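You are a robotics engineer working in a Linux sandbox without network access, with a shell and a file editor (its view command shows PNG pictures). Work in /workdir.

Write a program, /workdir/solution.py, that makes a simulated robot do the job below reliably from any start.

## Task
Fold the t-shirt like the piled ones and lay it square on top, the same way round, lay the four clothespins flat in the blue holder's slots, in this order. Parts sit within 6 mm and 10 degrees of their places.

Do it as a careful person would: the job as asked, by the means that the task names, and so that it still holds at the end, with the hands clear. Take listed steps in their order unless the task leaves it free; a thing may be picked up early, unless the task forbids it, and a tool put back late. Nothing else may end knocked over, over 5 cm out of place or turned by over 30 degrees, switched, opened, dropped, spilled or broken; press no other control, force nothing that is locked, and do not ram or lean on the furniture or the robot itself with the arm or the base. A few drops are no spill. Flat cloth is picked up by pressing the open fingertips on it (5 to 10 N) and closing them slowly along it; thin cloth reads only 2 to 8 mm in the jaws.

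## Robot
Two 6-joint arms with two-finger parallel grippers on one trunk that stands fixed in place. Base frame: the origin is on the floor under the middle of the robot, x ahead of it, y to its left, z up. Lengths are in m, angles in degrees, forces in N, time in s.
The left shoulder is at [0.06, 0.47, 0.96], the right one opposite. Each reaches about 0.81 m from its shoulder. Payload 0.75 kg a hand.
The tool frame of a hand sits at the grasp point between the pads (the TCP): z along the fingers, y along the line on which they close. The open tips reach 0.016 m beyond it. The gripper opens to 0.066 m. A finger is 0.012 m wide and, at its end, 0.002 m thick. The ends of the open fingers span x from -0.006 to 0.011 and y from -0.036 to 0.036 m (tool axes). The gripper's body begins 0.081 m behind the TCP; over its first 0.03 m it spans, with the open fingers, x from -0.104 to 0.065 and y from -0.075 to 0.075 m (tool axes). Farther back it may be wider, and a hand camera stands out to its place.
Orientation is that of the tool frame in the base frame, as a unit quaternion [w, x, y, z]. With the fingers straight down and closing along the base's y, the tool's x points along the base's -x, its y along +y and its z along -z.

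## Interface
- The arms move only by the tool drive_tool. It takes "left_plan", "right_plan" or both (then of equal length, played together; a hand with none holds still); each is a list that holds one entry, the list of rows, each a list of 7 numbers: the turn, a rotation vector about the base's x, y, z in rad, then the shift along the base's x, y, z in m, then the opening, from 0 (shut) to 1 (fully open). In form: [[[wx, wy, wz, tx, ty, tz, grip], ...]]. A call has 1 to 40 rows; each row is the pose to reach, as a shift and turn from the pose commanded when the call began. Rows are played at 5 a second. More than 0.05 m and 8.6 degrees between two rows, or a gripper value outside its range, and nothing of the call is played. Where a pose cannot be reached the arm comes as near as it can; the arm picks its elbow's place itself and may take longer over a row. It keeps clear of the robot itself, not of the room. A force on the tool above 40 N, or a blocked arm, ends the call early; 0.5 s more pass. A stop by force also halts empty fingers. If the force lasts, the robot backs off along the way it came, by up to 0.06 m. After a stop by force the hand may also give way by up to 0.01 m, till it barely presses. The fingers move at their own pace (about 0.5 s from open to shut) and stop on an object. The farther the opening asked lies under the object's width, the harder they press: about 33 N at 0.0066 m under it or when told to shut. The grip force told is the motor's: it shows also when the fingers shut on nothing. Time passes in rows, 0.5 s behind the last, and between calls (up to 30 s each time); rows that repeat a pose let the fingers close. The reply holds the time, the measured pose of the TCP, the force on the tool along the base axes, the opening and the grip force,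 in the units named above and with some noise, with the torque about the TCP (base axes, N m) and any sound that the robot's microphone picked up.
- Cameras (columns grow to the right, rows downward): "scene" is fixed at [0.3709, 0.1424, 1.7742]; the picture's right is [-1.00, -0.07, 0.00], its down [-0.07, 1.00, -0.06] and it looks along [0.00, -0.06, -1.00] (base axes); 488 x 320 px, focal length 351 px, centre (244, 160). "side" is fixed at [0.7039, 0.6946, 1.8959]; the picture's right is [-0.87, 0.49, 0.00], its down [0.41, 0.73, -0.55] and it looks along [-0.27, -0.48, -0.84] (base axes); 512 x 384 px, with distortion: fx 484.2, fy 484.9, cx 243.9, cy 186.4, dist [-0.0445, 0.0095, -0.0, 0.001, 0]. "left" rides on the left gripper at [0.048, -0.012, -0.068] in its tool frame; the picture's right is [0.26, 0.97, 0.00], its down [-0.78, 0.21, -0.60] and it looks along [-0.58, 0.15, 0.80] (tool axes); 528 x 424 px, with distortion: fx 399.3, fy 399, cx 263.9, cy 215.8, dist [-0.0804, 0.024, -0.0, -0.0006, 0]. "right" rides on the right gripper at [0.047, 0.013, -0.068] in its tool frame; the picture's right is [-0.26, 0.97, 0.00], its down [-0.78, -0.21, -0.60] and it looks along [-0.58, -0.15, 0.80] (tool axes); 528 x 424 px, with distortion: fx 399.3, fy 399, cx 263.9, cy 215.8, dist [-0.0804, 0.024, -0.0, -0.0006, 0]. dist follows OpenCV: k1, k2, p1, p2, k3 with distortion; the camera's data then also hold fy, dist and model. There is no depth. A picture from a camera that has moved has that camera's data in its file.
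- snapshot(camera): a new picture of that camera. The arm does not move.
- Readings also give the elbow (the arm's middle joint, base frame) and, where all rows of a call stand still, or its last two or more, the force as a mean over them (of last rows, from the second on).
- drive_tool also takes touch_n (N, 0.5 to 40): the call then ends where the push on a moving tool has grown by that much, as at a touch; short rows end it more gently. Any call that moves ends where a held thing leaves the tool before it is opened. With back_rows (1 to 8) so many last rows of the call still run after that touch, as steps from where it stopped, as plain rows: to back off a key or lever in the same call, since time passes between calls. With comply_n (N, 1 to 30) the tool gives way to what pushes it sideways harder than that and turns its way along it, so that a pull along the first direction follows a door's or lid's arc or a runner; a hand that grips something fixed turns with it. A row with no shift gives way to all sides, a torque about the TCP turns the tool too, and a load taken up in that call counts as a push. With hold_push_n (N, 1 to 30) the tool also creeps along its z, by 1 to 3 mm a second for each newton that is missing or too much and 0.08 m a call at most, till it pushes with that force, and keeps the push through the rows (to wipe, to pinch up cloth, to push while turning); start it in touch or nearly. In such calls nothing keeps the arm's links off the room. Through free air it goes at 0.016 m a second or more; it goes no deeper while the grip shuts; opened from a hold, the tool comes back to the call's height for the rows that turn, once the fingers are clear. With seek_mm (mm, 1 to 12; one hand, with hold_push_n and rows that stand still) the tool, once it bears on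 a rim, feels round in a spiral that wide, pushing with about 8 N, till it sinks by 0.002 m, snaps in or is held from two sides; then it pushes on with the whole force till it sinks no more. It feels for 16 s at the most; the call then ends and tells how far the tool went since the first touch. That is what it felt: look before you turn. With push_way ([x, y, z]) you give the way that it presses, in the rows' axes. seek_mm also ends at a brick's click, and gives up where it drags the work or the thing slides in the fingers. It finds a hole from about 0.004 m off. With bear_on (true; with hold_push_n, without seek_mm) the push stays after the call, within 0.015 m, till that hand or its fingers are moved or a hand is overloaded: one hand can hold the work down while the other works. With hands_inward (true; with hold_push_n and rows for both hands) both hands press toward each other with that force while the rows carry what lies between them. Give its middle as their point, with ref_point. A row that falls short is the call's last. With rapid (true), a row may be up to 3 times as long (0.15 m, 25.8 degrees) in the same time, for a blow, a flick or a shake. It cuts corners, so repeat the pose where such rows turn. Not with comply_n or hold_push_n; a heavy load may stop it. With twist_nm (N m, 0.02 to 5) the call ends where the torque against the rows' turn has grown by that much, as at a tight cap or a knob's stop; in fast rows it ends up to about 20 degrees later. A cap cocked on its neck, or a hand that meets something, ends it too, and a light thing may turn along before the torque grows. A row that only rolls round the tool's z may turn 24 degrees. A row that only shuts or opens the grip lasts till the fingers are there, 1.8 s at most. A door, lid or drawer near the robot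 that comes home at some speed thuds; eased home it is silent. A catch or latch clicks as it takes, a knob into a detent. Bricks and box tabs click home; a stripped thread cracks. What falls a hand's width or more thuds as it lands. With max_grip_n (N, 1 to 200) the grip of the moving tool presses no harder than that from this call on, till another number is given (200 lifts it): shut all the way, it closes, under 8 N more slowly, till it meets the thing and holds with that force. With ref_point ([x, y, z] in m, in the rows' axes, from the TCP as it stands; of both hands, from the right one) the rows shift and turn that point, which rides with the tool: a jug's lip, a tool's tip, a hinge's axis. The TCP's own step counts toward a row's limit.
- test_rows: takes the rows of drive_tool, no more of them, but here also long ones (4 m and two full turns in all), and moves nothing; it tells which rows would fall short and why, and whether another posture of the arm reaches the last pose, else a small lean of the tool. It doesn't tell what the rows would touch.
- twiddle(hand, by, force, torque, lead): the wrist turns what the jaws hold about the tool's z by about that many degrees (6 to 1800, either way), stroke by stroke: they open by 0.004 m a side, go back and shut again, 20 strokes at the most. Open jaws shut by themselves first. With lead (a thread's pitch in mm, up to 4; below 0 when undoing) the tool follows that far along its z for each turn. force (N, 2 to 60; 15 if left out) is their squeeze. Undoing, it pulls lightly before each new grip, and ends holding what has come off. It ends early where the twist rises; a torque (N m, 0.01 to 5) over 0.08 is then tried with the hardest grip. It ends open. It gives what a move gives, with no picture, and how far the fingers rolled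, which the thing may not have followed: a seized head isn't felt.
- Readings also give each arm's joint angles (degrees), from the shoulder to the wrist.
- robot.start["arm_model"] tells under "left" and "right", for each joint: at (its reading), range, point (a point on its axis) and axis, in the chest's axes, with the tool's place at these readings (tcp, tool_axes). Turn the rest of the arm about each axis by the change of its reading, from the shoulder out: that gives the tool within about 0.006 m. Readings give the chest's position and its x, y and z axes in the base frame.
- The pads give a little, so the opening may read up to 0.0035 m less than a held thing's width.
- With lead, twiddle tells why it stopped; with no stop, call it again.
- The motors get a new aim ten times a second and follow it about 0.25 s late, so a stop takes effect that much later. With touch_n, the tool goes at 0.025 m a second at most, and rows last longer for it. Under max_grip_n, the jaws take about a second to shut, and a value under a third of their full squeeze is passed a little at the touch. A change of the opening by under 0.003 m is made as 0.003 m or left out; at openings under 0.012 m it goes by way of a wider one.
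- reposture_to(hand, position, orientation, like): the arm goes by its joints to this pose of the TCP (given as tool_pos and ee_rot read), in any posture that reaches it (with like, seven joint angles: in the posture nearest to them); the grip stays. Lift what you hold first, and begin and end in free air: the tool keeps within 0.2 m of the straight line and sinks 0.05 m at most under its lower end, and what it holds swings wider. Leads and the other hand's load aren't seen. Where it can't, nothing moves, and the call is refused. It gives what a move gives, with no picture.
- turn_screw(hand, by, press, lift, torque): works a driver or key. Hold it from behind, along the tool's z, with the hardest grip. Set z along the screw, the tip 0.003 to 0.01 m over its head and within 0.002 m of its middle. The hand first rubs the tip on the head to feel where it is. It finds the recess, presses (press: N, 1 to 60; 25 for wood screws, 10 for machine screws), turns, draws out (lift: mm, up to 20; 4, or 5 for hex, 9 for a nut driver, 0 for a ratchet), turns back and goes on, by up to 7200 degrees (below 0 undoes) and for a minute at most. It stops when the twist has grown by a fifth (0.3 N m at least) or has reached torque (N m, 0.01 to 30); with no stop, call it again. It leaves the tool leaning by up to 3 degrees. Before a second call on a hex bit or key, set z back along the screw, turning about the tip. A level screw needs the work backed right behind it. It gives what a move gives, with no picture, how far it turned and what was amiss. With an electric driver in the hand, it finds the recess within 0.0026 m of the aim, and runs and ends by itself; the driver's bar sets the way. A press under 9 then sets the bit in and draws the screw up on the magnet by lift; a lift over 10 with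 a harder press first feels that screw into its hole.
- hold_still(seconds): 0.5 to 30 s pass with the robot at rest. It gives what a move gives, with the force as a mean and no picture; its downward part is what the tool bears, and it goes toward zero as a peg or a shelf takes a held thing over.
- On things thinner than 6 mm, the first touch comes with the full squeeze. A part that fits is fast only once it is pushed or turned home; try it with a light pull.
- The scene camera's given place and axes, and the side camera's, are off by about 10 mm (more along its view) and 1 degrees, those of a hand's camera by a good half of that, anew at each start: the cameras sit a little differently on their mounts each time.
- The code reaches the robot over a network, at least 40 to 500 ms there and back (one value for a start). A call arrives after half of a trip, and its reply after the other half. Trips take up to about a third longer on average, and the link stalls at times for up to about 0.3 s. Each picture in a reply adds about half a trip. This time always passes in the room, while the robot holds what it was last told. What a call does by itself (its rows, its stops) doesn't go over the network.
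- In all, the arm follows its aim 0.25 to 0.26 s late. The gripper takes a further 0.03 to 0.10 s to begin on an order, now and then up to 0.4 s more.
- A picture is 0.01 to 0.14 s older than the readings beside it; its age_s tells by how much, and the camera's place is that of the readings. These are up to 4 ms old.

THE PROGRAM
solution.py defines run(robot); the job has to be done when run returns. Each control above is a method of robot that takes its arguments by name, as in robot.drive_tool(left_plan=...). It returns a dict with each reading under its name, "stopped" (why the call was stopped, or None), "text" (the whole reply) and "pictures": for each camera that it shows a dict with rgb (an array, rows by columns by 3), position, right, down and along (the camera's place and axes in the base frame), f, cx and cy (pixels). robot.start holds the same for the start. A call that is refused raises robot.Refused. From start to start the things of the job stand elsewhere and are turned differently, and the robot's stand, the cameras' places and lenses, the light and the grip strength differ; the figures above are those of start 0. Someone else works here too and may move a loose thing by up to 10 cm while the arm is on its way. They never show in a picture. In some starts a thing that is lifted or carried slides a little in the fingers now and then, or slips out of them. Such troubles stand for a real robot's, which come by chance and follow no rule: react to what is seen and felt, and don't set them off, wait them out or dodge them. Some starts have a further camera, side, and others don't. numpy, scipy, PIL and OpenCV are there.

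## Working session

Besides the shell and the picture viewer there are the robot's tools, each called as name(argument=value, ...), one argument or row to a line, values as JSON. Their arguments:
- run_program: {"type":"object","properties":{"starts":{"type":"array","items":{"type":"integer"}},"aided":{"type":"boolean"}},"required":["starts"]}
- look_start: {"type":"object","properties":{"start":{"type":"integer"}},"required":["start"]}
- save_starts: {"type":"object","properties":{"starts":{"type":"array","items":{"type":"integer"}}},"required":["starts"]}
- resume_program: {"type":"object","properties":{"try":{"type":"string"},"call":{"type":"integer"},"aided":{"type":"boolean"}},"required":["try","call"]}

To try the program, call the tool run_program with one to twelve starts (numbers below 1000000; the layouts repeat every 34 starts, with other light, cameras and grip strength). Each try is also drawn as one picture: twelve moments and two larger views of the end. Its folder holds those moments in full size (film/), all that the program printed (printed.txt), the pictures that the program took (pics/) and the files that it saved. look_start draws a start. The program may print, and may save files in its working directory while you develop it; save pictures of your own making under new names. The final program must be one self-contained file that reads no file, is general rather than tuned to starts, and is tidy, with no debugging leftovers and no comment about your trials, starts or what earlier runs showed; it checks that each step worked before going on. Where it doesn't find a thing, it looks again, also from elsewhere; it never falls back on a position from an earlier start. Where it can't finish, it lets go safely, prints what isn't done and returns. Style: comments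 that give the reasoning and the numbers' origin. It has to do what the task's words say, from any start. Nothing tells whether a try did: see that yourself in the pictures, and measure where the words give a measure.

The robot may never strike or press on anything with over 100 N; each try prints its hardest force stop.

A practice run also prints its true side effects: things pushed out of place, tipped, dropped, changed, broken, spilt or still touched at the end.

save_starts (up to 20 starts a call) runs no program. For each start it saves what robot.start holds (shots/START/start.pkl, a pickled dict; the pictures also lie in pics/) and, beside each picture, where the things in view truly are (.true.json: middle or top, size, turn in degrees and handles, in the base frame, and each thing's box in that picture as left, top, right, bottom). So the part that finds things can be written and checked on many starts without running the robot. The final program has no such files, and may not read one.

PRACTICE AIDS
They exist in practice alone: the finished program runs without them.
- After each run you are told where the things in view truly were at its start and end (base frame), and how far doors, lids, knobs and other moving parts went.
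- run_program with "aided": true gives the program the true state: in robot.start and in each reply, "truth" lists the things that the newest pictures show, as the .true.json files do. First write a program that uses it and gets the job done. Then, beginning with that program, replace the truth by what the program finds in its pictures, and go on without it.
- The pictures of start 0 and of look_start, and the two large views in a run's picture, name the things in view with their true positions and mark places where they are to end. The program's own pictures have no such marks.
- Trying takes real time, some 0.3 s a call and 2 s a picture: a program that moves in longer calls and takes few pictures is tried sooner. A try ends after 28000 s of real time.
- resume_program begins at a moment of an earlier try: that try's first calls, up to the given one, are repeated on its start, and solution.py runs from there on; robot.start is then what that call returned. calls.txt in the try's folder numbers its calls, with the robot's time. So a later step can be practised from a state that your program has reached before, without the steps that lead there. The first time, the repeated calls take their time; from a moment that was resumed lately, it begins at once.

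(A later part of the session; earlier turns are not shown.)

View /workdir/pics/a.png

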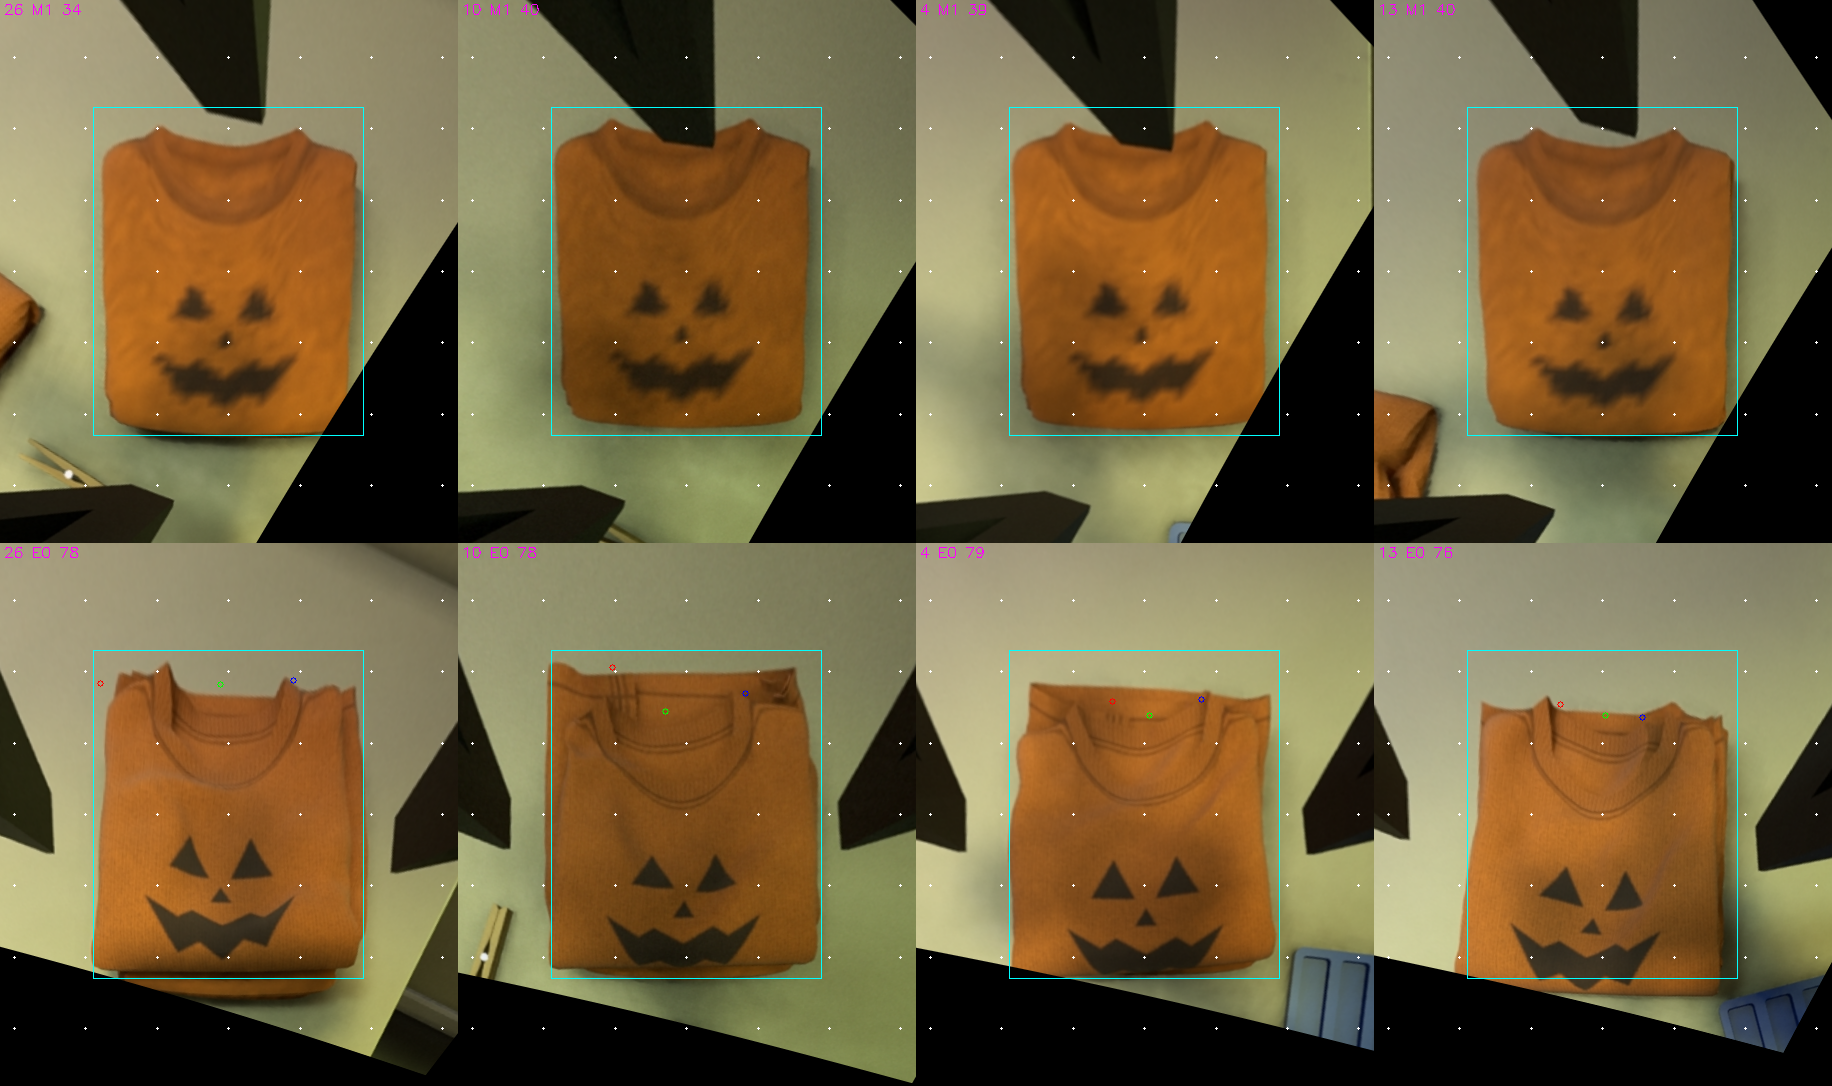

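```bash
cd /workdir; python3 ev.py 034 E0 1 0 26 10 5 27 13 15 4 11 31 32 | cut -c1-45,100-170; for r in 034 035; do for s in 1 0 26 10 5 27 13 15 4; do echo -n "$r $s: "; grep -m1 "centre" runs/${r}_start$s/log.txt | cut -c1-150; done; done; sed -n 108,127p runs/035_start1/log.txt | cut -c1-200
```

```text
     1 near L(-128   91) R(-112  -96) far L(  far   97 left  102 right  -98 | top  77 len 217
     0 near L( -99  107) R( -98  -80) far L(  far  120 left  110 right  -90 | top  75 len 219
    26 near L( -91   87) R( -80 -102) far L(  far  132 left   93 right -107 | top  82 len 217
    10 near L(-111   86) R( -88 -103) far L(  far  107 left  100 right -106 | top  80 len 206
     5 near L( -98   92) R( -90  -96) far L(  far  102 left   94 right -107 | top  85 len 196
    27 near L(-120   70) R( -81 -113) far L(  far  112 left   94 right -113 | top  83 len 212
    13 near L( -96  108) R( -98  -82) far L(  far  117 left  111 right -100 | top  81 len 214
    15 near L(-112   80) R( -82 -105) far L(  far  125 left   92 right -102 | top  83 len 222
     4 near L(-109   88) R(-111  -99) far L(  far   99 left  106 right -101 | top  79 len 209
    11 near L( -94  106) R( -98  -84) far L(  far  124 left  111 right  -89 | top  81 len 220
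    31 near L(-103   88) R(-103 -101) far L(  far  120 left   99 right -105 | top  85 len 223
    32 near L(-105  103) R(-102  -84) far L(  far  111 left  105 right  -91 | top  77 len 215
  mean near L(-105   92) R( -95  -96) far L(  far  114 left  101 right -101 | top  81
    sd near L(  11   11) R(  11   10) far L(  far   11 left    7 right    7 | top   3
034 1:   centre (-26.9, 4.3) pile (-121.3, 91.1, 2.1) believed (0.1, 2.0, 0.1) lower [(11.6, -3.4, -3.0)]
034 0:   centre (-13.4, 10.7) pile (-74.0, 9.5, 0.3) believed (2.1, 1.3, -0.2) lower [(6.9, 1.6, -3.0)]
034 26:   centre (1.9, -3.1) pile (-28.4, -1.4, -0.2) believed (1.3, -1.0, -0.3) lower [(7.6, 2.0, -3.0)]
034 10:   centre (-16.2, 1.5) pile (-31.5, 61.4, -0.9) believed (3.6, 2.3, 0.9) lower [(12.4, 6.9, -2.0)]
034 5:   centre (-13.0, -0.7) pile (-75.4, 65.6, 2.5) believed (-3.8, -2.5, -0.3) lower [(10.0, -0.5, -3.0)]
034 27:   centre (-18.0, -6.0) pile (-4.1, 24.3, -1.6) believed (3.2, 3.9, 0.2) lower [(11.0, 2.0, -3.0)]
034 13:   centre (-13.8, 8.8) pile (-61.7, 33.2, 0.0) believed (-1.1, 2.2, -0.7) lower [(10.1, -1.1, -3.0)]
034 15:   centre (-17.6, -4.2) pile (-144.8, 15.1, -1.1) believed (2.6, 3.4, -1.1) lower [(9.4, -2.9, -3.0)]
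034 4:   centre (-27.0, -0.1) pile (-99.8, 104.5, 1.1) believed (3.7, 2.2, -0.0) lower [(12.1, 3.6, -3.0)]
035 1:   centre (-18.8, 11.5) pile (-126.3, 82.0, 1.9) believed (-0.3, 0.7, -0.2) lower [(12.7, -4.3, -3.0)]
035 0:   centre (-15.7, -7.1) pile (-77.5, 11.3, -1.3) believed (2.7, 0.9, 0.2) lower [(7.2, 0.5, -2.0)]
035 26:   centre (-8.5, 3.0) pile (-0.9, 0.2, 1.0) believed (-0.1, 0.1, -0.8) lower [(8.9, 2.3, -3.0)]
035 10:   centre (-14.3, 4.6) pile (-41.1, 54.5, 1.0) believed (2.0, 1.2, 0.6) lower [(11.6, 6.7, -2.0)]
035 5:   centre (-8.8, 9.3) pile (-77.5, 66.8, 0.5) believed (-1.6, -0.4, 0.2) lower [(12.1, -0.9, -2.0)]
035 27:   centre (-17.1, 5.7) pile (-2.8, 25.9, -2.2) believed (0.4, 2.2, 0.0) lower [(10.0, 2.2, -3.0)]
035 13:   centre (-29.8, 8.4) pile (-63.4, 34.0, -0.1) believed (-0.8, 2.7, -0.6) lower [(9.1, -1.2, -2.0)]
035 15:   centre (-9.0, 8.0) pile (-147.6, 20.0, -1.0) believed (2.1, 6.0, -0.2) lower [(10.4, -2.8, -2.0)]
035 4:   centre (-22.9, 3.8) pile (-97.1, 103.5, 1.1) believed (2.0, 2.6, 0.6) lower [(10.1, 3.6, -3.0)]
== Y
  pic Y0 left
  fit (1.2, -2.4, -2.7) [449. 191.] 0.3 [0.362 0.174] 167.9
   length 216
pinch True t=422.3 l tip=[65.4 -4.2  7.7] z=[ 0.12 -0.6  -0.79] q=[  19.   34.  114.   73.   35. -139.] F=[-4.4  1.   9.6] gap=0.0077 
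pinch True t=422.3 r tip=[61.4  5.6 11.2] z=[ 0.36  0.5  -0.79] q=[ 59.  55.  67.  -8.  19. -10.] F=[-3.6 -3.1  7.5] gap=0.0081 
  pic Y1 left
  pic Y2 right
  fit (-10.3, -3.6, 4.2) [449. 212.] 0.21 [0.447 0.152] 352.1
>> Ytrial [(133, 69, 101), (140, -63, 96), (138, 63, 30), (145, -28, 32), (131, 3, 77)] 0.17 119
trial t=435.8 l tip=[137.6  76.4  81.2] z=[-0.12 -0.55 -0.82] q=[ 16.  48.  66.  36.  70. -95.] F=[-4.4  0.1  0.7] gap=0.0043 
trial t=435.8 r tip=[138.9 -72.5  83.2] z=[ 0.2   0.6  -0.78] q=[ 44.  61.  41.  25.  45. -46.] F=[-1.   1.   1.3] gap=0.0077 
>> Yhung [(-166, 72, 279), (-162, -57, 273), (-158, 65, 203), (-148, -23, 199), (-170, 7, 254)] 0.1 296
hung t=442.7 l tip=[-158.7   78.3  256.3] z=[-0.1  -0.56 -0.82] q=[ 50.  27.  68.  28.  65. -53.] F=[ 3.7 -6.3  0.9] gap=0.0043 
hung t=442.7 r tip=[-162.9  -69.1  259.9] z=[ 0.1   0.57 -0.81] q=[ 36.  -7. 114.  32.  50. -62.] F=[0.1 1.7 2. ] gap=0.0077 
>> Ylaid [(14, 66, 97), (22, -61, 87), (-7, 60, 57), (-19, -23, 58), (11, 1, 74)] 0.2 115
laid t=450.0 l tip=[24.2 73.9 76.2] z=[ 0.16 -0.65 -0.74] q=[ 41.  62.  42.  32.  46. -65.] F=[-0.7 -1.8  1.2] gap=0.0043 
laid t=450.0 r tip=[ 20.2 -72.   74.3] z=[ 0.09  0.57 -0.82] q=[ 20.  35.  93.  47.  44. -94.] F=[-3.4  0.4  1.4] gap=0.0077 
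   SHORT left 0.027 [0.32 0.49 1.02]  []
  pic Y3 right
```

```bash
cd /workdir; sed -n '/== H/,/== T/p' runs/035_start22/log.txt | cut -c1-190; grep -h "SHORT\|stopped\|STOP" runs/035_*/log.txt | cut -c1-60 | sort | uniq -c | sort -rn | head -12; for s in 0 5 4; do grep "^holder" runs/034_start$s/log.txt | tail -1 | cut -c1-260; done
```

```text
== H
  pic H0 left
  edge -1.5
  pic H1 right
  edge 0.5
pinch True t=372.2 l tip=[13.5 -3.   8.4] z=[ 0.17 -0.57 -0.8 ] q=[  19.   31.  123.   84.   29. -139.] F=[-3.9  1.5  9.3] gap=0.004 
pinch True t=372.2 r tip=[13.9  4.7  5.8] z=[ 0.12  0.58 -0.8 ] q=[ 51.  57.  63.  36.  29. -64.] F=[-5.2 -5.3  6.8] gap=0.004 
>> Htop [(-1, -48, 261), (11, 44, 251), (167, -20, 16), (160, 39, 10), (262, 24, 2)] 0.36 268
top t=376.4 l tip=[  1.1  83.6 245.5] z=[ 0.02 -0.58 -0.82] q=[ 23. -12. 122.  37.  59. -77.] F=[ 0.   0.8 -2.6] gap=0.004 
top t=376.4 r tip=[  1.3 -80.9 247.8] z=[-0.02  0.58 -0.81] q=[ 57.  29.  66.  26.  55. -42.] F=[4.2 7.  1.3] gap=0.0037 
  pic H2 left
  pic H3 right
  fit (-7.5, 18.1, 5.9) [449. 192.] 0.27 [0.576 0.183] 7.3
>> Hdown [(214, -50, 56), (224, 49, 36), (172, -29, 12), (171, 31, 9), (269, 5, 2)] 0.3 57
down t=382.3 l tip=[205.1  83.5  34. ] z=[ 0.06 -0.57 -0.82] q=[  12.   38.   97.   50.   45. -103.] F=[-4.4 -0.5  2.2] gap=0.004 
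down t=382.3 r tip=[202.2 -80.4  34.6] z=[ 0.36  0.7  -0.62] q=[ 46.  64.  52.  47.  18. -79.] F=[0.7 0.2 1.3] gap=0.0037 
   SHORT right 0.03 [ 0.32 -0.49  1.02]  []
== T
      3    SHORT right 0.025 [ 0.32 -0.49  1.02]  []
      3    SHORT left 0.026 [0.32 0.49 1.02]  []
      2    SHORT right 0.024 [ 0.32 -0.49  1.02]  []
      2    SHORT right 0.021 [ 0.32 -0.49  1.02]  []
      2    SHORT left 0.028 [0.32 0.49 1.02]  []
      2    SHORT left 0.025 [0.32 0.49 1.02]  []
      1    SHORT right 0.082 [0.552 0.118 0.845]  ['rightan: row 6 (
      1    SHORT right 0.081 [0.551 0.112 0.844]  ['rightan: row 4 (
      1    SHORT right 0.081 [0.545 0.111 0.843]  ["rightan: row 6 (
      1    SHORT right 0.08 [0.549 0.107 0.844]  ["rightan: row 6 (r
      1    SHORT right 0.078 [0.555 0.091 0.842]  ["rightan: row 7 (
      1    SHORT right 0.078 [0.553 0.119 0.844]  ['rightan: row 4 (
holder (-0.1, 1.0, -0.6) 0 [] true [(2.6, 17.8, -1.0, 14, 0), (-1.2, -48.1, -1.0, 14, 0), (0.7, -15.1, -2.0, 14, 0), (-3.8, 48.5, -1.0, 17, 5)]
holder (0.0, -2.1, -0.1) 0 [] true [(1.4, -18.2, 0.0, 14, 0), (2.4, 15.9, 3.0, 16, 26), (-1.0, 46.3, -3.0, 14, 0), (-2.2, -48.0, 2.0, 14, 0)]
holder (-0.5, 1.5, 0.1) 0 [] true [(-0.3, 15.0, 0.0, 14, 0), (-1.2, 48.1, 0.0, 14, 0), (2.1, -47.0, -1.0, 16, 27), (1.4, -15.9, 1.0, 14, 0)]
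```

```bash
cd /workdir; cat dev/f8_pins.py dev/f9_run.py dev/f6_survey.py
```

```text
# ---------------------------------------------------------------- pins

PIN_GRIP = 0.008                       # fingertips over a pin's underside: they hold its upper half
PIN_OPENING = 0.03                     # 7 mm to spare on either side of a pin
PIN_FORCE = 15                         # half the full squeeze: ample for a few grams, and a pin's jaws stay shut
OVER_RIBS = HOLDER_TOP + 0.005         # fingertips that open below the holder's top wedge in the slot
PIN_REACH = 0.64                       # farther from a shoulder, the fingers lean too much to take a pin squarely


def clearance(pin, polygons, half=0.042):
    """How far a pin's axis stays outside all of some convex polygons."""
    points = np.array([pin(u, 0)[:2] for u in (-half, 0, half)])
    return min((signed_distance(points, polygon).min() for polygon in polygons), default=1.0)


def holds_pin(arm):
    return 0.007 < arm.gap < 0.021


class Pins:
    """The work on the clothespins. The right arm does it; the left one brings in those that lie too far for it."""

    def __init__(self, left, right, scene):
        self.left, self.right, self.scene = left, right, scene
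        self.missed = []               # where a pick has failed
        self.things = [(scene.shirt, SHIRT), (scene.holder, HOLDER), (scene.pile, PILE)]

    def off_holder(self, pin):
        return signed_distance(self.scene.holder.local([pin.origin]), HOLDER)[0]

    def on_table(self, pins):
        """Those of some pins that lie neither on the holder nor, as a part of the print may seem to, on the pile."""
        return [pin for pin in pins
                if self.off_holder(pin) > 0.005 and signed_distance(self.scene.pile.local([pin.origin]), PILE)[0] > -0.01]

    def trouble(self, pin):
        """Pins near the holder go first, and pins that could not be picked last."""
        return self.off_holder(pin) + sum(apart(pin.origin, other.origin) < 0.018 for other in self.missed)

    def arm_for(self, pin):
        return self.left if self.right.distance(pin.origin) > max(PIN_REACH, self.left.distance(pin.origin)) else self.right

    def look(self, arm, place, height=0.0):
        """A close picture of a pin or a slot. Both are seen the same way, so that the errors cancel."""
        arm.rise(0.12)
        return arm.view(place(0, 0, height), 0.23, arm.easy_yaw(place.origin, place.yaw))

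    def note_loose(self, picture, near):
        """Bring the list of loose pins up to date with a picture."""
        seen = self.on_table(find_pins(picture, near, 0.14))
        self.scene.loose = seen + [pin for pin in self.scene.loose
                                   if not nearest(seen, pin.origin, 0.018) and apart(pin.origin, near) > 0.018]

    def search(self, count):
        """Look over the table till this many loose pins are known."""
        for pictures in scan(self.right, self.scene.shirt):
            self.scene.holder = find_holder(pictures) or self.scene.holder
            self.scene.loose, sure = map(self.on_table, pins_in(pictures))
            if len(sure) >= count:
                self.scene.loose = sure
                return

    def pick(self, arm, pin, height=0.0):
        """Lift the pin at or near a frame. Returns how it lies in the hand, or None if it was not got."""
        for _ in range(3):
            picture = self.look(arm, pin, height)
            self.note_loose(picture, pin.origin)
            seen = nearest(find_pins(picture, pin.origin, 0.08, height), pin.origin, 0.025)
            if not seen:
                return None
            shift, pin = apart(seen.origin, pin.origin), seen
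            if shift < 0.012:
                break
        yaw = arm.easy_yaw(pin.origin, pin.yaw)
        tip, R = arm.reaching(pin(0, 0, height + PIN_GRIP), tool_axes(yaw))
        arm.move([(tip + UP * 0.05, R)], PIN_OPENING / FULL_GAP)
        arm.lower(tip, R, [0.028, 0.014, 0.005, 0.0])
        if arm.tip[2] < tip[2] + 0.005:                        # else a finger stands on something
            arm.set_gap(0, max_grip_n=PIN_FORCE)
        ahead = (pin.origin - arm.tip) @ unit(yaw)             # sideways, the jaws centre it
        lean = np.degrees(np.arctan2(arm.axes[:, 2] @ unit(yaw), -arm.axes[2, 2]))
        arm.rise(0.05)
        if not holds_pin(arm):
            arm.set_gap(PIN_OPENING)
            self.missed.append(pin)
            return None
        self.scene.loose = [other for other in self.scene.loose if apart(other.origin, pin.origin) > 0.018]
        return ahead, lean

    def put(self, arm, grip, place, height):
        """Lay the held pin at a frame, with the fingertips this high. True unless it slipped out on the way."""
        ahead, lean = grip
        yaw = arm.easy_yaw(place.origin, place.yaw)
        tip, R = arm.reaching(place(0, 0, height) - unit(yaw) * ahead, tool_axes(yaw, lean))
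        # Carried low, a pin that slips does not bounce far; near the pile it has to go higher.
        clear = signed_distance(self.scene.pile.local(np.linspace(arm.tip, tip, 12)), PILE).min()
        level = 0.05 if clear > 0.07 else 0.13
        arm.rise(level)
        arm.travel(np.r_[tip[:2], TABLE + level], R)
        arm.lower(tip, R, [0.025, 0.015])
        if not holds_pin(arm):
            arm.set_gap(PIN_OPENING)
            return False
        arm.lower(tip, R, [0.008, 0.003, 0.0])
        for higher in (0.004, 0.008, 0.012, 0.016):
            arm.set_gap(0.026)
            if arm.gap > 0.0235:
                break
            # Wider than a slot it does not open: the fingers are between the ribs, and would lift the holder.
            arm.set_gap(0, max_grip_n=PIN_FORCE)
            arm.move([(tip + UP * higher, R)])
        else:
            arm.set_gap(PIN_OPENING)
        arm.move([(arm.tip + UP * up, R) for up in (0.015, 0.05)], pace=0.5)
        return True

    def set_aside(self, pin, areas=()):
        """Move a pin to free table in the right arm's reach, out of some areas if possible."""
        arm = self.arm_for(pin)
        taken = [footprint(thing) for thing in self.things + [(other, PIN) for other in self.scene.loose if other is not pin]]
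        points = self.scene.holder.grid(0.3, 0.012).reshape(-1, 3)
        spots = [frame_at(point, yaw) for point in points[signed_distance(points[:, :2], self.scene.table) < 0] for yaw in (0, 90)
                 if point[0] > 0.26 and max(arm.distance(point), self.right.distance(point)) < PIN_REACH - 0.01]
        spots = [spot for spot in spots if clearance(spot, taken, 0.03) > 0.026]           # room for the fingers
        spot = max(spots, key=lambda spot: min(clearance(spot, areas), 0.05) - apart(spot.origin, pin.origin) / 20, default=None)
        if not spot or arm is self.right and clearance(spot, areas) < clearance(pin, areas) + 0.01:
            return False
        if arm is self.left:
            self.right.park()
        grip = self.pick(arm, pin)
        if grip and self.put(arm, grip, spot, PIN_GRIP + 0.002):
            self.note_loose(self.look(arm, spot), spot.origin)
        if arm is self.left:
            arm.park()
        return True

    def clear_away(self, areas):
        """Move the loose pins out of some areas, as far as there is room for them elsewhere."""
        for _ in range(10):
            if len(self.scene.loose) < 4:
                self.search(4)
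            in_the_way = sorted((pin for pin in self.scene.loose if clearance(pin, areas) < 0), key=lambda pin: clearance(pin, areas))
            if not any(self.set_aside(pin, areas) for pin in in_the_way):
                return

    def check_holder(self):
        """Look at the holder. Returns its empty slots, and the pins that lie on it but not in a slot."""
        for _ in range(4):
            picture = self.look(self.right, self.scene.holder.shifted(0, 0, 90), SLOT_FLOOR)
            seen = find_holder([picture])
            if not seen:
                self.search(4)
                continue
            shift, self.scene.holder = apart(seen.origin, self.scene.holder.origin), seen
            if shift < 0.012:
                break
        else:
            raise Unfinished("the holder was not found")
        self.note_loose(picture, self.scene.holder.origin)
        astray = [pin for pin in find_pins(picture, self.scene.holder.origin, 0.11, SLOT_FLOOR) if self.off_holder(pin) < 0.005]
        empty = []
        for slot in slots_of(self.scene.holder):
            # A seated pin has 3 mm of play; the rest of these margins is for the measurement.
            astray = [pin for pin in astray if (abs(slot.local([pin(-0.03, 0), pin(0.03, 0)])) > [0.034, 0.0048]).any()]
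            if picture.sample(picture.kinds["wood"], slot(np.linspace(-0.04, 0.04, 40)[:, None, None],
                                                          np.linspace(-0.006, 0.006, 7)[:, None], 0.014)).mean() < 0.1:
                empty.append(slot)
        return empty, astray

    def fill_holder(self):
        right = self.right
        for _ in range(16):
            empty, astray = self.check_holder()
            mark(self, "holder", (self.scene.holder, empty, astray))
            if astray:
                # It goes to the nearest slot that holds no other pin.
                pin, slots = astray[0], slots_of(self.scene.holder)
                under = [slot for slot in slots if abs(slot.local(pin.origin)[1]) < 0.012]
                slot, grip = nearest(under + empty or slots, pin.origin, 1.0), self.pick(right, pin, OVER_RIBS - PIN_GRIP - 0.002)
            elif not empty:
                return
            else:
                if not self.scene.loose:
                    self.search(len(empty))
                pin = min(self.scene.loose, key=self.trouble, default=None)
                if not pin or self.arm_for(pin) is self.left and self.set_aside(pin):
                    continue
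                slot, grip = empty[0], self.pick(right, pin)
            if grip:
                self.put(right, grip, slot, OVER_RIBS)
        raise Unfinished("not all clothespins lie in the holder's slots")
# ---------------------------------------------------------------- the job

def stand_clear(arms):
    """Set down what the hands hold, open them and park them."""
    for arm in arms:
        if arm.gap < 0.022 and arm.tip[2] > TABLE + 0.11:
            arm.move([arm.reaching(np.r_[arm.tip[:2], TABLE + 0.09], arm.axes)], touch_n=15)
    for arm in arms:
        arm.set_gap(max(arm.gap, 0.035))
    for arm in arms:
        arm.park()


def run(robot):
    reading = dict(robot.start)
    left, right = arms = Arm(robot, "left", reading), Arm(robot, "right", reading)
    try:
        scene = Scene(right, survey_shirt(robot, left, right))
        folding, pins = Folding(left, right, scene), Pins(left, right, scene)
        pins.clear_away(folding.work_areas())
        right.park()
    except (Unfinished, robot.Refused) as reason:
        print(f"Neither the shirt nor the clothespins are done: {reason}")
        return stand_clear(arms)
    for step, what in ((folding.fold_and_lay, "The shirt is not folded onto the pile"),
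                       (folding.return_pile, "The pile is not back in its place"),
                       (pins.fill_holder, "The clothespins are not done")):
        try:
            step()
        except (Unfinished, robot.Refused) as reason:
            print(f"{what}: {reason}")
        stand_clear(arms)
# ---------------------------------------------------------------- the survey

# Views of the flat shirt as (u, v, distance, yaw, lean). They differ widely in the wrist's three
# angles, which is what tells the joints' offsets apart.
SHIRT_VIEWS = {
    "left": [(0.2, 0, 0.42, -15, -10), (0.25, 0.1, 0.3, -60, 0), (0.1, -0.05, 0.3, -90, -20),
             (0.3, -0.17, 0.25, -20, 20), (0.28, 0.1, 0.3, 60, 0), (0.02, 0.12, 0.2, 80, -10)],
    "right": [(0.2, -0.1, 0.45, 45, 10), (0.3, -0.2, 0.3, 40, 25), (0.2, -0.1, 0.45, 80, 10),
              (0.05, -0.12, 0.3, 130, 0), (0.02, -0.16, 0.2, 50, 0)]}

# Views that between them cover the table on the shirt's right, as (u, v, yaw).
TABLE_VIEWS = [(0.02, -0.3, 10), (0.3, -0.45, 20), (0.02, -0.48, 0), (0.2, -0.28, 40), (0.25, -0.55, -10),
               (0.05, -0.4, 90), (0.15, -0.55, 90), (0.2, -0.4, -40), (0.1, -0.12, 60), (-0.08, -0.36, 45)]


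def survey_shirt(robot, left, right):
    """Find the flat shirt and calibrate both arms on it. Returns its frame."""
    right.park()
    left.park()
    pictures = [Picture(robot.snapshot(camera="scene")["pictures"]["scene"])]
    for spot in ([0.45, 0.3], [0.5, 0.0], [0.65, 0.45], None):
        if shirt := find_shirt(pictures):
            break
        if spot is None:
            raise Unfinished("no flat shirt found")
        pictures.append(left.view(np.array([*spot, TABLE]), 0.45, -30, 0))
    pictures = []
    for arm in (right, left):
        pictures += [arm.view(shirt(u, v), *how) for u, v, *how in SHIRT_VIEWS[arm.side]]
        arm.park()
    shirt, misses = calibrate([left, right], pictures, shirt)
    if np.median(misses) > 0.008:      # a good fit leaves about 0.002 rad
        raise Unfinished("the shirt's outline does not fit the pictures")
    return shirt


def scan(right, shirt):
    """Look at the table from one place after another. Yields all pictures so far after each."""
    pictures = []
    for u, v, yaw in TABLE_VIEWS:
        right.rise(0.14)
        pictures.append(right.view(shirt(u, v), 0.4, yaw, -8))
        yield pictures


def pins_in(pictures):
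    """All pins that the pictures show, each as the newest picture has it, and those of them that are sure.

    What only looks like a pin, such as the shirt's reflection in the floor, shifts from view to view.
    """
    pins = []
    for picture in pictures[::-1]:
        if not hasattr(picture, "pins"):
            picture.pins = find_pins(picture, picture.on_plane([[264, 170]], TABLE)[0], 0.32)
        pins += [pin for pin in picture.pins if not nearest(pins, pin.origin, 0.018)]
    return pins, [pin for pin in pins if sum(bool(nearest(p.pins, pin.origin, 0.012)) for p in pictures) > 1]


class Scene:
    """Where the things were last seen: the flat shirt, the pile, the holder and the pins outside it."""

    def __init__(self, right, shirt):
        self.right, self.shirt, self.pile = right, shirt, None
        for pictures in scan(right, shirt):
            self.pile = self.pile or find_pile(pictures, shirt)
            self.holder, (self.loose, sure) = find_holder(pictures), pins_in(pictures)
            if self.pile and self.holder and len(sure) >= 4:
                self.loose = sure
                break
        if not self.pile or not self.holder:
            raise Unfinished("the pile or the holder was not found")
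        self.measure_pile()
        # Whatever lies between things that stand on the table is table too.
        self.table = footprint((shirt, SHIRT), (self.holder, HOLDER), (self.pile, PILE), *((pin, PIN) for pin in sure))

    def measure_pile(self, rim=PILE_RIM):
        """Fit the pile's frame to two views of it. The edges that face away from the camera show best."""
        self.right.rise(0.16)
        pictures = [self.right.view(self.pile(-0.04, 0, PILE_TOP), 0.36, self.pile.yaw + yaw, -20) for yaw in (0, 75)]
        self.pile = fit_outline(pictures, "cloth", self.pile, PILE, [rim], gate=0.04)
        return self.pile
```

```bash
cd /workdir; for d in runs/03[0-5]_*; do l=$(grep "^holder" $d/log.txt 2>/dev/null | tail -1); [ -n "$l" ] && echo "$d $(echo $l | sed 's/.*true//' | cut -c1-170)"; done; for s in 5 4 0; do sed -n '/== P/,$p' runs/034_start$s/log.txt | cut -c1-220; done
```

```text
runs/031_start14  [(-0.9, 16.1, 1.0, 14, 0), (-0.8, -17.2, -1.0, 14, 0), (0.6, 46.9, 0.0, 14, 0), (1.4, -48.0, 0.0, 14, 0)]
runs/031_start19  [(-0.7, 16.0, 2.0, 14, 0), (1.6, -14.9, -1.0, 14, 0), (-0.9, -48.4, 0.0, 14, 0), (0.9, 48.4, -1.0, 14, 0)]
runs/031_start2  [(0.2, -13.0, -1.0, 14, 0), (1.2, 48.0, -1.0, 14, 0), (-1.3, 17.0, 0.0, 14, 0), (1.8, -45.0, 1.0, 14, 0)]
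runs/031_start20  [(1.0, 17.4, -1.0, 14, 0), (-1.3, 47.5, -2.0, 14, 0), (-0.7, -47.8, 0.0, 14, 0), (-1.3, -15.5, -1.0, 14, 0)]
runs/031_start24  [(0.5, -17.5, -1.0, 14, 0), (-1.8, 16.9, 0.0, 14, 0), (-0.6, 46.6, 0.0, 14, 0), (-0.5, -49.4, 0.0, 14, 0)]
runs/031_start25  [(0.1, 17.0, 0.0, 14, 0), (1.5, 47.1, -1.0, 14, 0), (-1.1, -17.1, 0.0, 14, 0), (0.6, -49.0, 0.0, 14, 0)]
runs/031_start28  [(-0.9, -15.3, -1.0, 14, 0), (-1.1, 15.0, 0.0, 14, 0), (-1.5, 46.2, 0.0, 14, 0), (-2.1, -49.8, -1.0, 14, 0)]
runs/031_start3  [(0.3, 17.0, 0.0, 14, 0), (0.1, -50.0, 0.0, 14, 0), (-1.2, 48.0, -2.0, 14, 0), (-1.3, -17.0, 1.0, 14, 0)]
runs/031_start30  [(-0.9, -17.2, -1.0, 14, 0), (1.4, 15.1, -1.0, 14, 0), (-0.1, -49.2, 2.0, 14, 0), (0.1, 49.2, 0.0, 14, 0)]
runs/031_start7  [(1.0, -16.0, -1.0, 14, 0), (1.0, -47.0, -2.0, 14, 0), (1.0, 48.0, 0.0, 14, 0), (1.0, 15.0, 0.0, 14, 0)]
runs/031_start8  [(-0.9, -18.0, 1.0, 14, 0), (0.5, -48.1, -1.0, 14, 0), (0.7, 51.0, 1.0, 14, 0), (1.9, 16.9, 0.0, 14, 0)]
runs/031_start9  [(-1.1, 50.0, 0.0, 14, 0), (2.2, -48.0, -1.0, 14, 0), (-2.2, -14.0, 0.0, 14, 0), (-1.7, 16.0, -1.0, 14, 0)]
runs/032_start0  [(0.5, -17.1, 1.0, 14, 0), (-1.0, 46.3, 0.0, 14, 0), (2.3, 14.9, 0.0, 14, 0), (1.8, -48.3, -1.0, 14, 0)]
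runs/032_start1  [(0.5, -47.7, 0.0, 14, 0), (1.4, -16.4, 1.0, 14, 0), (1.5, 16.0, 1.0, 14, 0), (-0.7, 46.7, 2.0, 14, 0)]
runs/032_start10  [(-0.4, -16.0, 0.0, 14, 0), (0.5, 17.0, 1.0, 14, 0), (0.8, -48.3, 0.0, 14, 0), (0.3, 49.2, 1.0, 14, 0)]
runs/032_start11  [(-1.5, 15.1, -1.0, 14, 0), (0.5, -14.0, 1.0, 14, 0), (-1.7, -48.0, 0.0, 14, 0)]
runs/032_start16  [(-0.2, -13.3, -1.0, 14, 0), (2.6, 45.5, -1.0, 14, 0), (0.8, -46.9, 0.0, 14, 0), (0.2, 18.4, 0.0, 14, 0)]
runs/032_start26  [(2.4, -16.2, 0.0, 14, 0), (0.2, 14.8, 1.0, 14, 0), (3.4, 47.3, 0.0, 14, 0), (2.9, -48.5, 1.0, 16, 28)]
runs/032_start27  [(0.6, -48.2, -1.0, 14, 0), (-1.0, -15.0, -1.0, 14, 0), (0.0, 15.0, 0.0, 14, 0), (1.3, 47.0, 0.0, 14, 0)]
runs/032_start31  [(-2.4, -15.4, -1.0, 14, 0), (1.8, 16.2, 0.0, 14, 0), (-1.7, -47.0, 0.0, 14, 0)]
runs/032_start32  [(-1.7, -18.0, 1.0, 14, 0), (-0.2, -47.0, 0.0, 14, 0), (0.1, 49.0, 0.0, 14, 0), (0.7, 15.0, 1.0, 14, 0)]
runs/032_start4  [(1.9, 47.3, -1.0, 14, 0), (-0.5, -17.1, -1.0, 14, 0), (0.3, -49.2, 0.0, 14, 0), (0.6, 16.1, -1.0, 14, 0)]
runs/032_start5  [(0.5, -17.1, 1.0, 14, 0), (0.4, 16.0, -1.0, 14, 0), (-0.9, 47.3, 1.0, 14, 0), (-0.2, -48.2, 0.0, 14, 0)]
runs/032_start6  [(-0.8, 46.9, 0.0, 14, 0), (-1.4, -46.3, 0.0, 14, 0), (0.2, 13.3, 0.0, 14, 0), (0.2, -15.3, 0.0, 14, 0)]
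runs/034_start0  [(2.6, 17.8, -1.0, 14, 0), (-1.2, -48.1, -1.0, 14, 0), (0.7, -15.1, -2.0, 14, 0), (-3.8, 48.5, -1.0, 17, 5)]
runs/034_start1  [(1.7, -46.8, 1.0, 14, 0), (0.5, 16.1, 0.0, 14, 0), (-0.2, -14.1, 0.0, 14, 0), (-1.2, 49.8, -3.0, 14, 0)]
runs/034_start10  [(-0.6, 16.1, 2.0, 14, 0), (1.6, -16.2, 0.0, 14, 0), (1.0, -46.3, 1.0, 14, 0), (-0.8, 48.3, 1.0, 14, 0)]
runs/034_start11  [(0.9, 18.0, 0.0, 14, 0), (0.5, -48.1, -2.0, 14, 0), (-0.4, 49.1, -1.0, 14, 0), (0.2, -15.0, 0.0, 14, 0)]
runs/034_start13  [(-0.5, 48.8, 0.0, 14, 0), (1.8, 15.9, 0.0, 14, 0), (1.0, -17.4, 1.0, 14, 0), (-2.3, -47.3, -1.0, 14, 0)]
runs/034_start15  [(1.6, -14.9, -1.0, 14, 0), (2.0, 17.6, 0.0, 14, 0), (0.1, -46.7, 0.0, 14, 0)]
runs/034_start26  [(0.1, -49.2, -1.0, 13, 90), (0.3, 17.0, 1.0, 14, 0), (1.1, 47.4, 2.0, 14, 0), (0.1, -18.4, 0.0, 13, 90)]
runs/034_start27  [(-3.6, 49.4, -1.0, 14, 0), (0.8, -46.2, -1.0, 14, 0), (-0.1, -16.0, -1.0, 14, 0), (1.2, 17.0, 0.0, 14, 0)]
runs/034_start31  [(-1.5, 16.1, -1.0, 14, 0), (-0.5, -15.0, 1.0, 14, 0), (2.5, 46.9, -2.0, 14, 0), (-2.0, -47.8, 0.0, 14, 0)]
runs/034_start32  [(0.3, -16.0, 2.0, 14, 0), (-0.3, 17.0, -1.0, 14, 0), (0.9, -51.0, 1.0, 14, 0), (1.1, 49.0, -1.0, 14, 0)]
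runs/034_start4  [(-0.3, 15.0, 0.0, 14, 0), (-1.2, 48.1, 0.0, 14, 0), (2.1, -47.0, -1.0, 16, 27), (1.4, -15.9, 1.0, 14, 0)]
runs/034_start5  [(1.4, -18.2, 0.0, 14, 0), (2.4, 15.9, 3.0, 16, 26), (-1.0, 46.3, -3.0, 14, 0), (-2.2, -48.0, 2.0, 14, 0)]
runs/035_start15  [(-0.1, -45.7, 0.0, 14, 0), (0.0, 17.3, -1.0, 14, 0), (0.4, 49.8, 0.0, 14, 0), (-0.9, -12.3, 0.0, 14, 0)]
== P
  pic P0 right
holder (-0.6, -2.4, -0.6) 4 [] true []
  pic P1 right
pick right [ 0.33  -0.088] (0.3, 0) 0.0137
  pic P2 right
holder (-0.4, -2.7, -0.6) 3 [] true [(-0.2, 46.3, -3.0, 14, 0)]
  pic P3 right
pick right [ 0.291 -0.08 ] (1.0, 0) 0.0137
  pic P4 right
holder (-0.3, -2.3, -0.7) 2 [] true [(2.7, 15.8, 2.0, 16, 26), (-0.2, 46.3, -3.0, 14, 0)]
  pic P5 right
pick right [ 0.249 -0.075] (-1.3, 0) 0.0137
  pic P6 right
holder (-0.4, -2.1, -0.6) 1 [] true [(1.1, -18.2, 0.0, 14, 0), (2.7, 15.8, 2.0, 16, 26), (-0.2, 46.3, -3.0, 14, 0)]
  pic P7 right
pick right [ 0.266 -0.01 ] (-0.6, 0) 0.0137
  pic P8 right
holder (0.2, -3.2, -0.5) 0 [(-4.0, -56.5, 9.2)] true [(1.1, -18.2, 0.0, 14, 0), (2.7, 15.8, 2.0, 16, 26), (-0.2, 46.3, -3.0, 14, 0), (-2.1, -49.0, -1.0, 14, 0)]
  pic P9 right
pick right [ 0.292 -0.29 ] (-0.2, 0) 0.0137
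  pic P10 right
holder (0.0, -2.1, -0.1) 0 [] true [(1.4, -18.2, 0.0, 14, 0), (2.4, 15.9, 3.0, 16, 26), (-1.0, 46.3, -3.0, 14, 0), (-2.2, -48.0, 2.0, 14, 0)]
== P
  pic P0 right
holder (0.4, 0.9, 0.2) 4 [] true []
  pic P1 right
pick right [ 0.328 -0.205] (0.2, 0) 0.0138
  pic P2 right
holder (-1.0, 1.6, -0.1) 3 [(3.0, -51.9, -3.0)] true [(-1.6, -50.3, 0.0, 14, 0)]
  pic P3 right
pick right [ 0.373 -0.355] (0.7, 0) 0.014
  pic P4 right
holder (-0.5, 0.9, 0.1) 3 [] true [(2.1, -47.0, -1.0, 16, 27)]
  pic P5 right
pick right [ 0.525 -0.35 ] (-1.7, 0) 0.0138
  pic P6 right
holder (-0.6, 1.2, 0.1) 2 [] true [(2.1, -47.0, -1.0, 16, 27), (1.4, -15.9, 1.0, 14, 0)]
  pic P7 right
pick right [ 0.347 -0.094] (0.5, 0) 0.0138
  pic P8 right
holder (0.0, 0.5, 0.1) 1 [] true [(-0.3, 15.0, 0.0, 14, 0), (2.1, -47.0, -1.0, 16, 27), (1.4, -15.9, 1.0, 14, 0)]
  pic P9 right
pick right [0.36  0.001] (-0.6, 0) 0.0138
  pic P10 right
holder (-0.5, 1.5, 0.1) 0 [] true [(-0.3, 15.0, 0.0, 14, 0), (-1.2, 48.1, 0.0, 14, 0), (2.1, -47.0, -1.0, 16, 27), (1.4, -15.9, 1.0, 14, 0)]
== P
  pic P0 right
holder (0.1, 1.0, -0.3) 4 [] true []
  pic P1 right
pick right [ 0.31  -0.093] None 0.0298
  pic P2 right
holder (-0.3, 1.2, -0.3) 4 [] true []
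  pic P3 right
pick right [ 0.399 -0.016] (6.1, -1) 0.0139
  pic P4 right
holder (0.1, 1.7, -0.3) 3 [] true [(-3.8, 48.5, -1.0, 18, 5)]
  pic P5 right
pick right [ 0.364 -0.015] (-0.3, 0) 0.0137
  pic P6 right
holder (-0.3, 2.0, -0.4) 2 [] true [(2.6, 17.8, 0.0, 14, 0), (-3.8, 48.5, -1.0, 18, 5)]
  pic P7 right
pick right [ 0.483 -0.007] (3.0, 7) 0.0137
  pic P8 right
holder (0.1, 1.2, -0.3) 1 [] true [(2.6, 17.8, 0.0, 14, 0), (1.7, -15.2, -2.0, 14, 0), (-3.8, 48.5, -1.0, 18, 5)]
  pic P9 right
pick right [ 0.31  -0.093] None 0.0657
  pic P10 right
holder (0.0, 1.5, -0.3) 1 [] true [(2.6, 17.8, 0.0, 14, 0), (1.7, -15.2, -2.0, 14, 0), (-3.8, 48.5, -1.0, 18, 5)]
  pic P11 right
pick right [ 0.329 -0.114] (0.5, 0) 0.0137
  pic P12 right
holder (-0.1, 1.0, -0.6) 0 [] true [(2.6, 17.8, -1.0, 14, 0), (-1.2, -48.1, -1.0, 14, 0), (0.7, -15.1, -2.0, 14, 0), (-3.8, 48.5, -1.0, 17, 5)]
```

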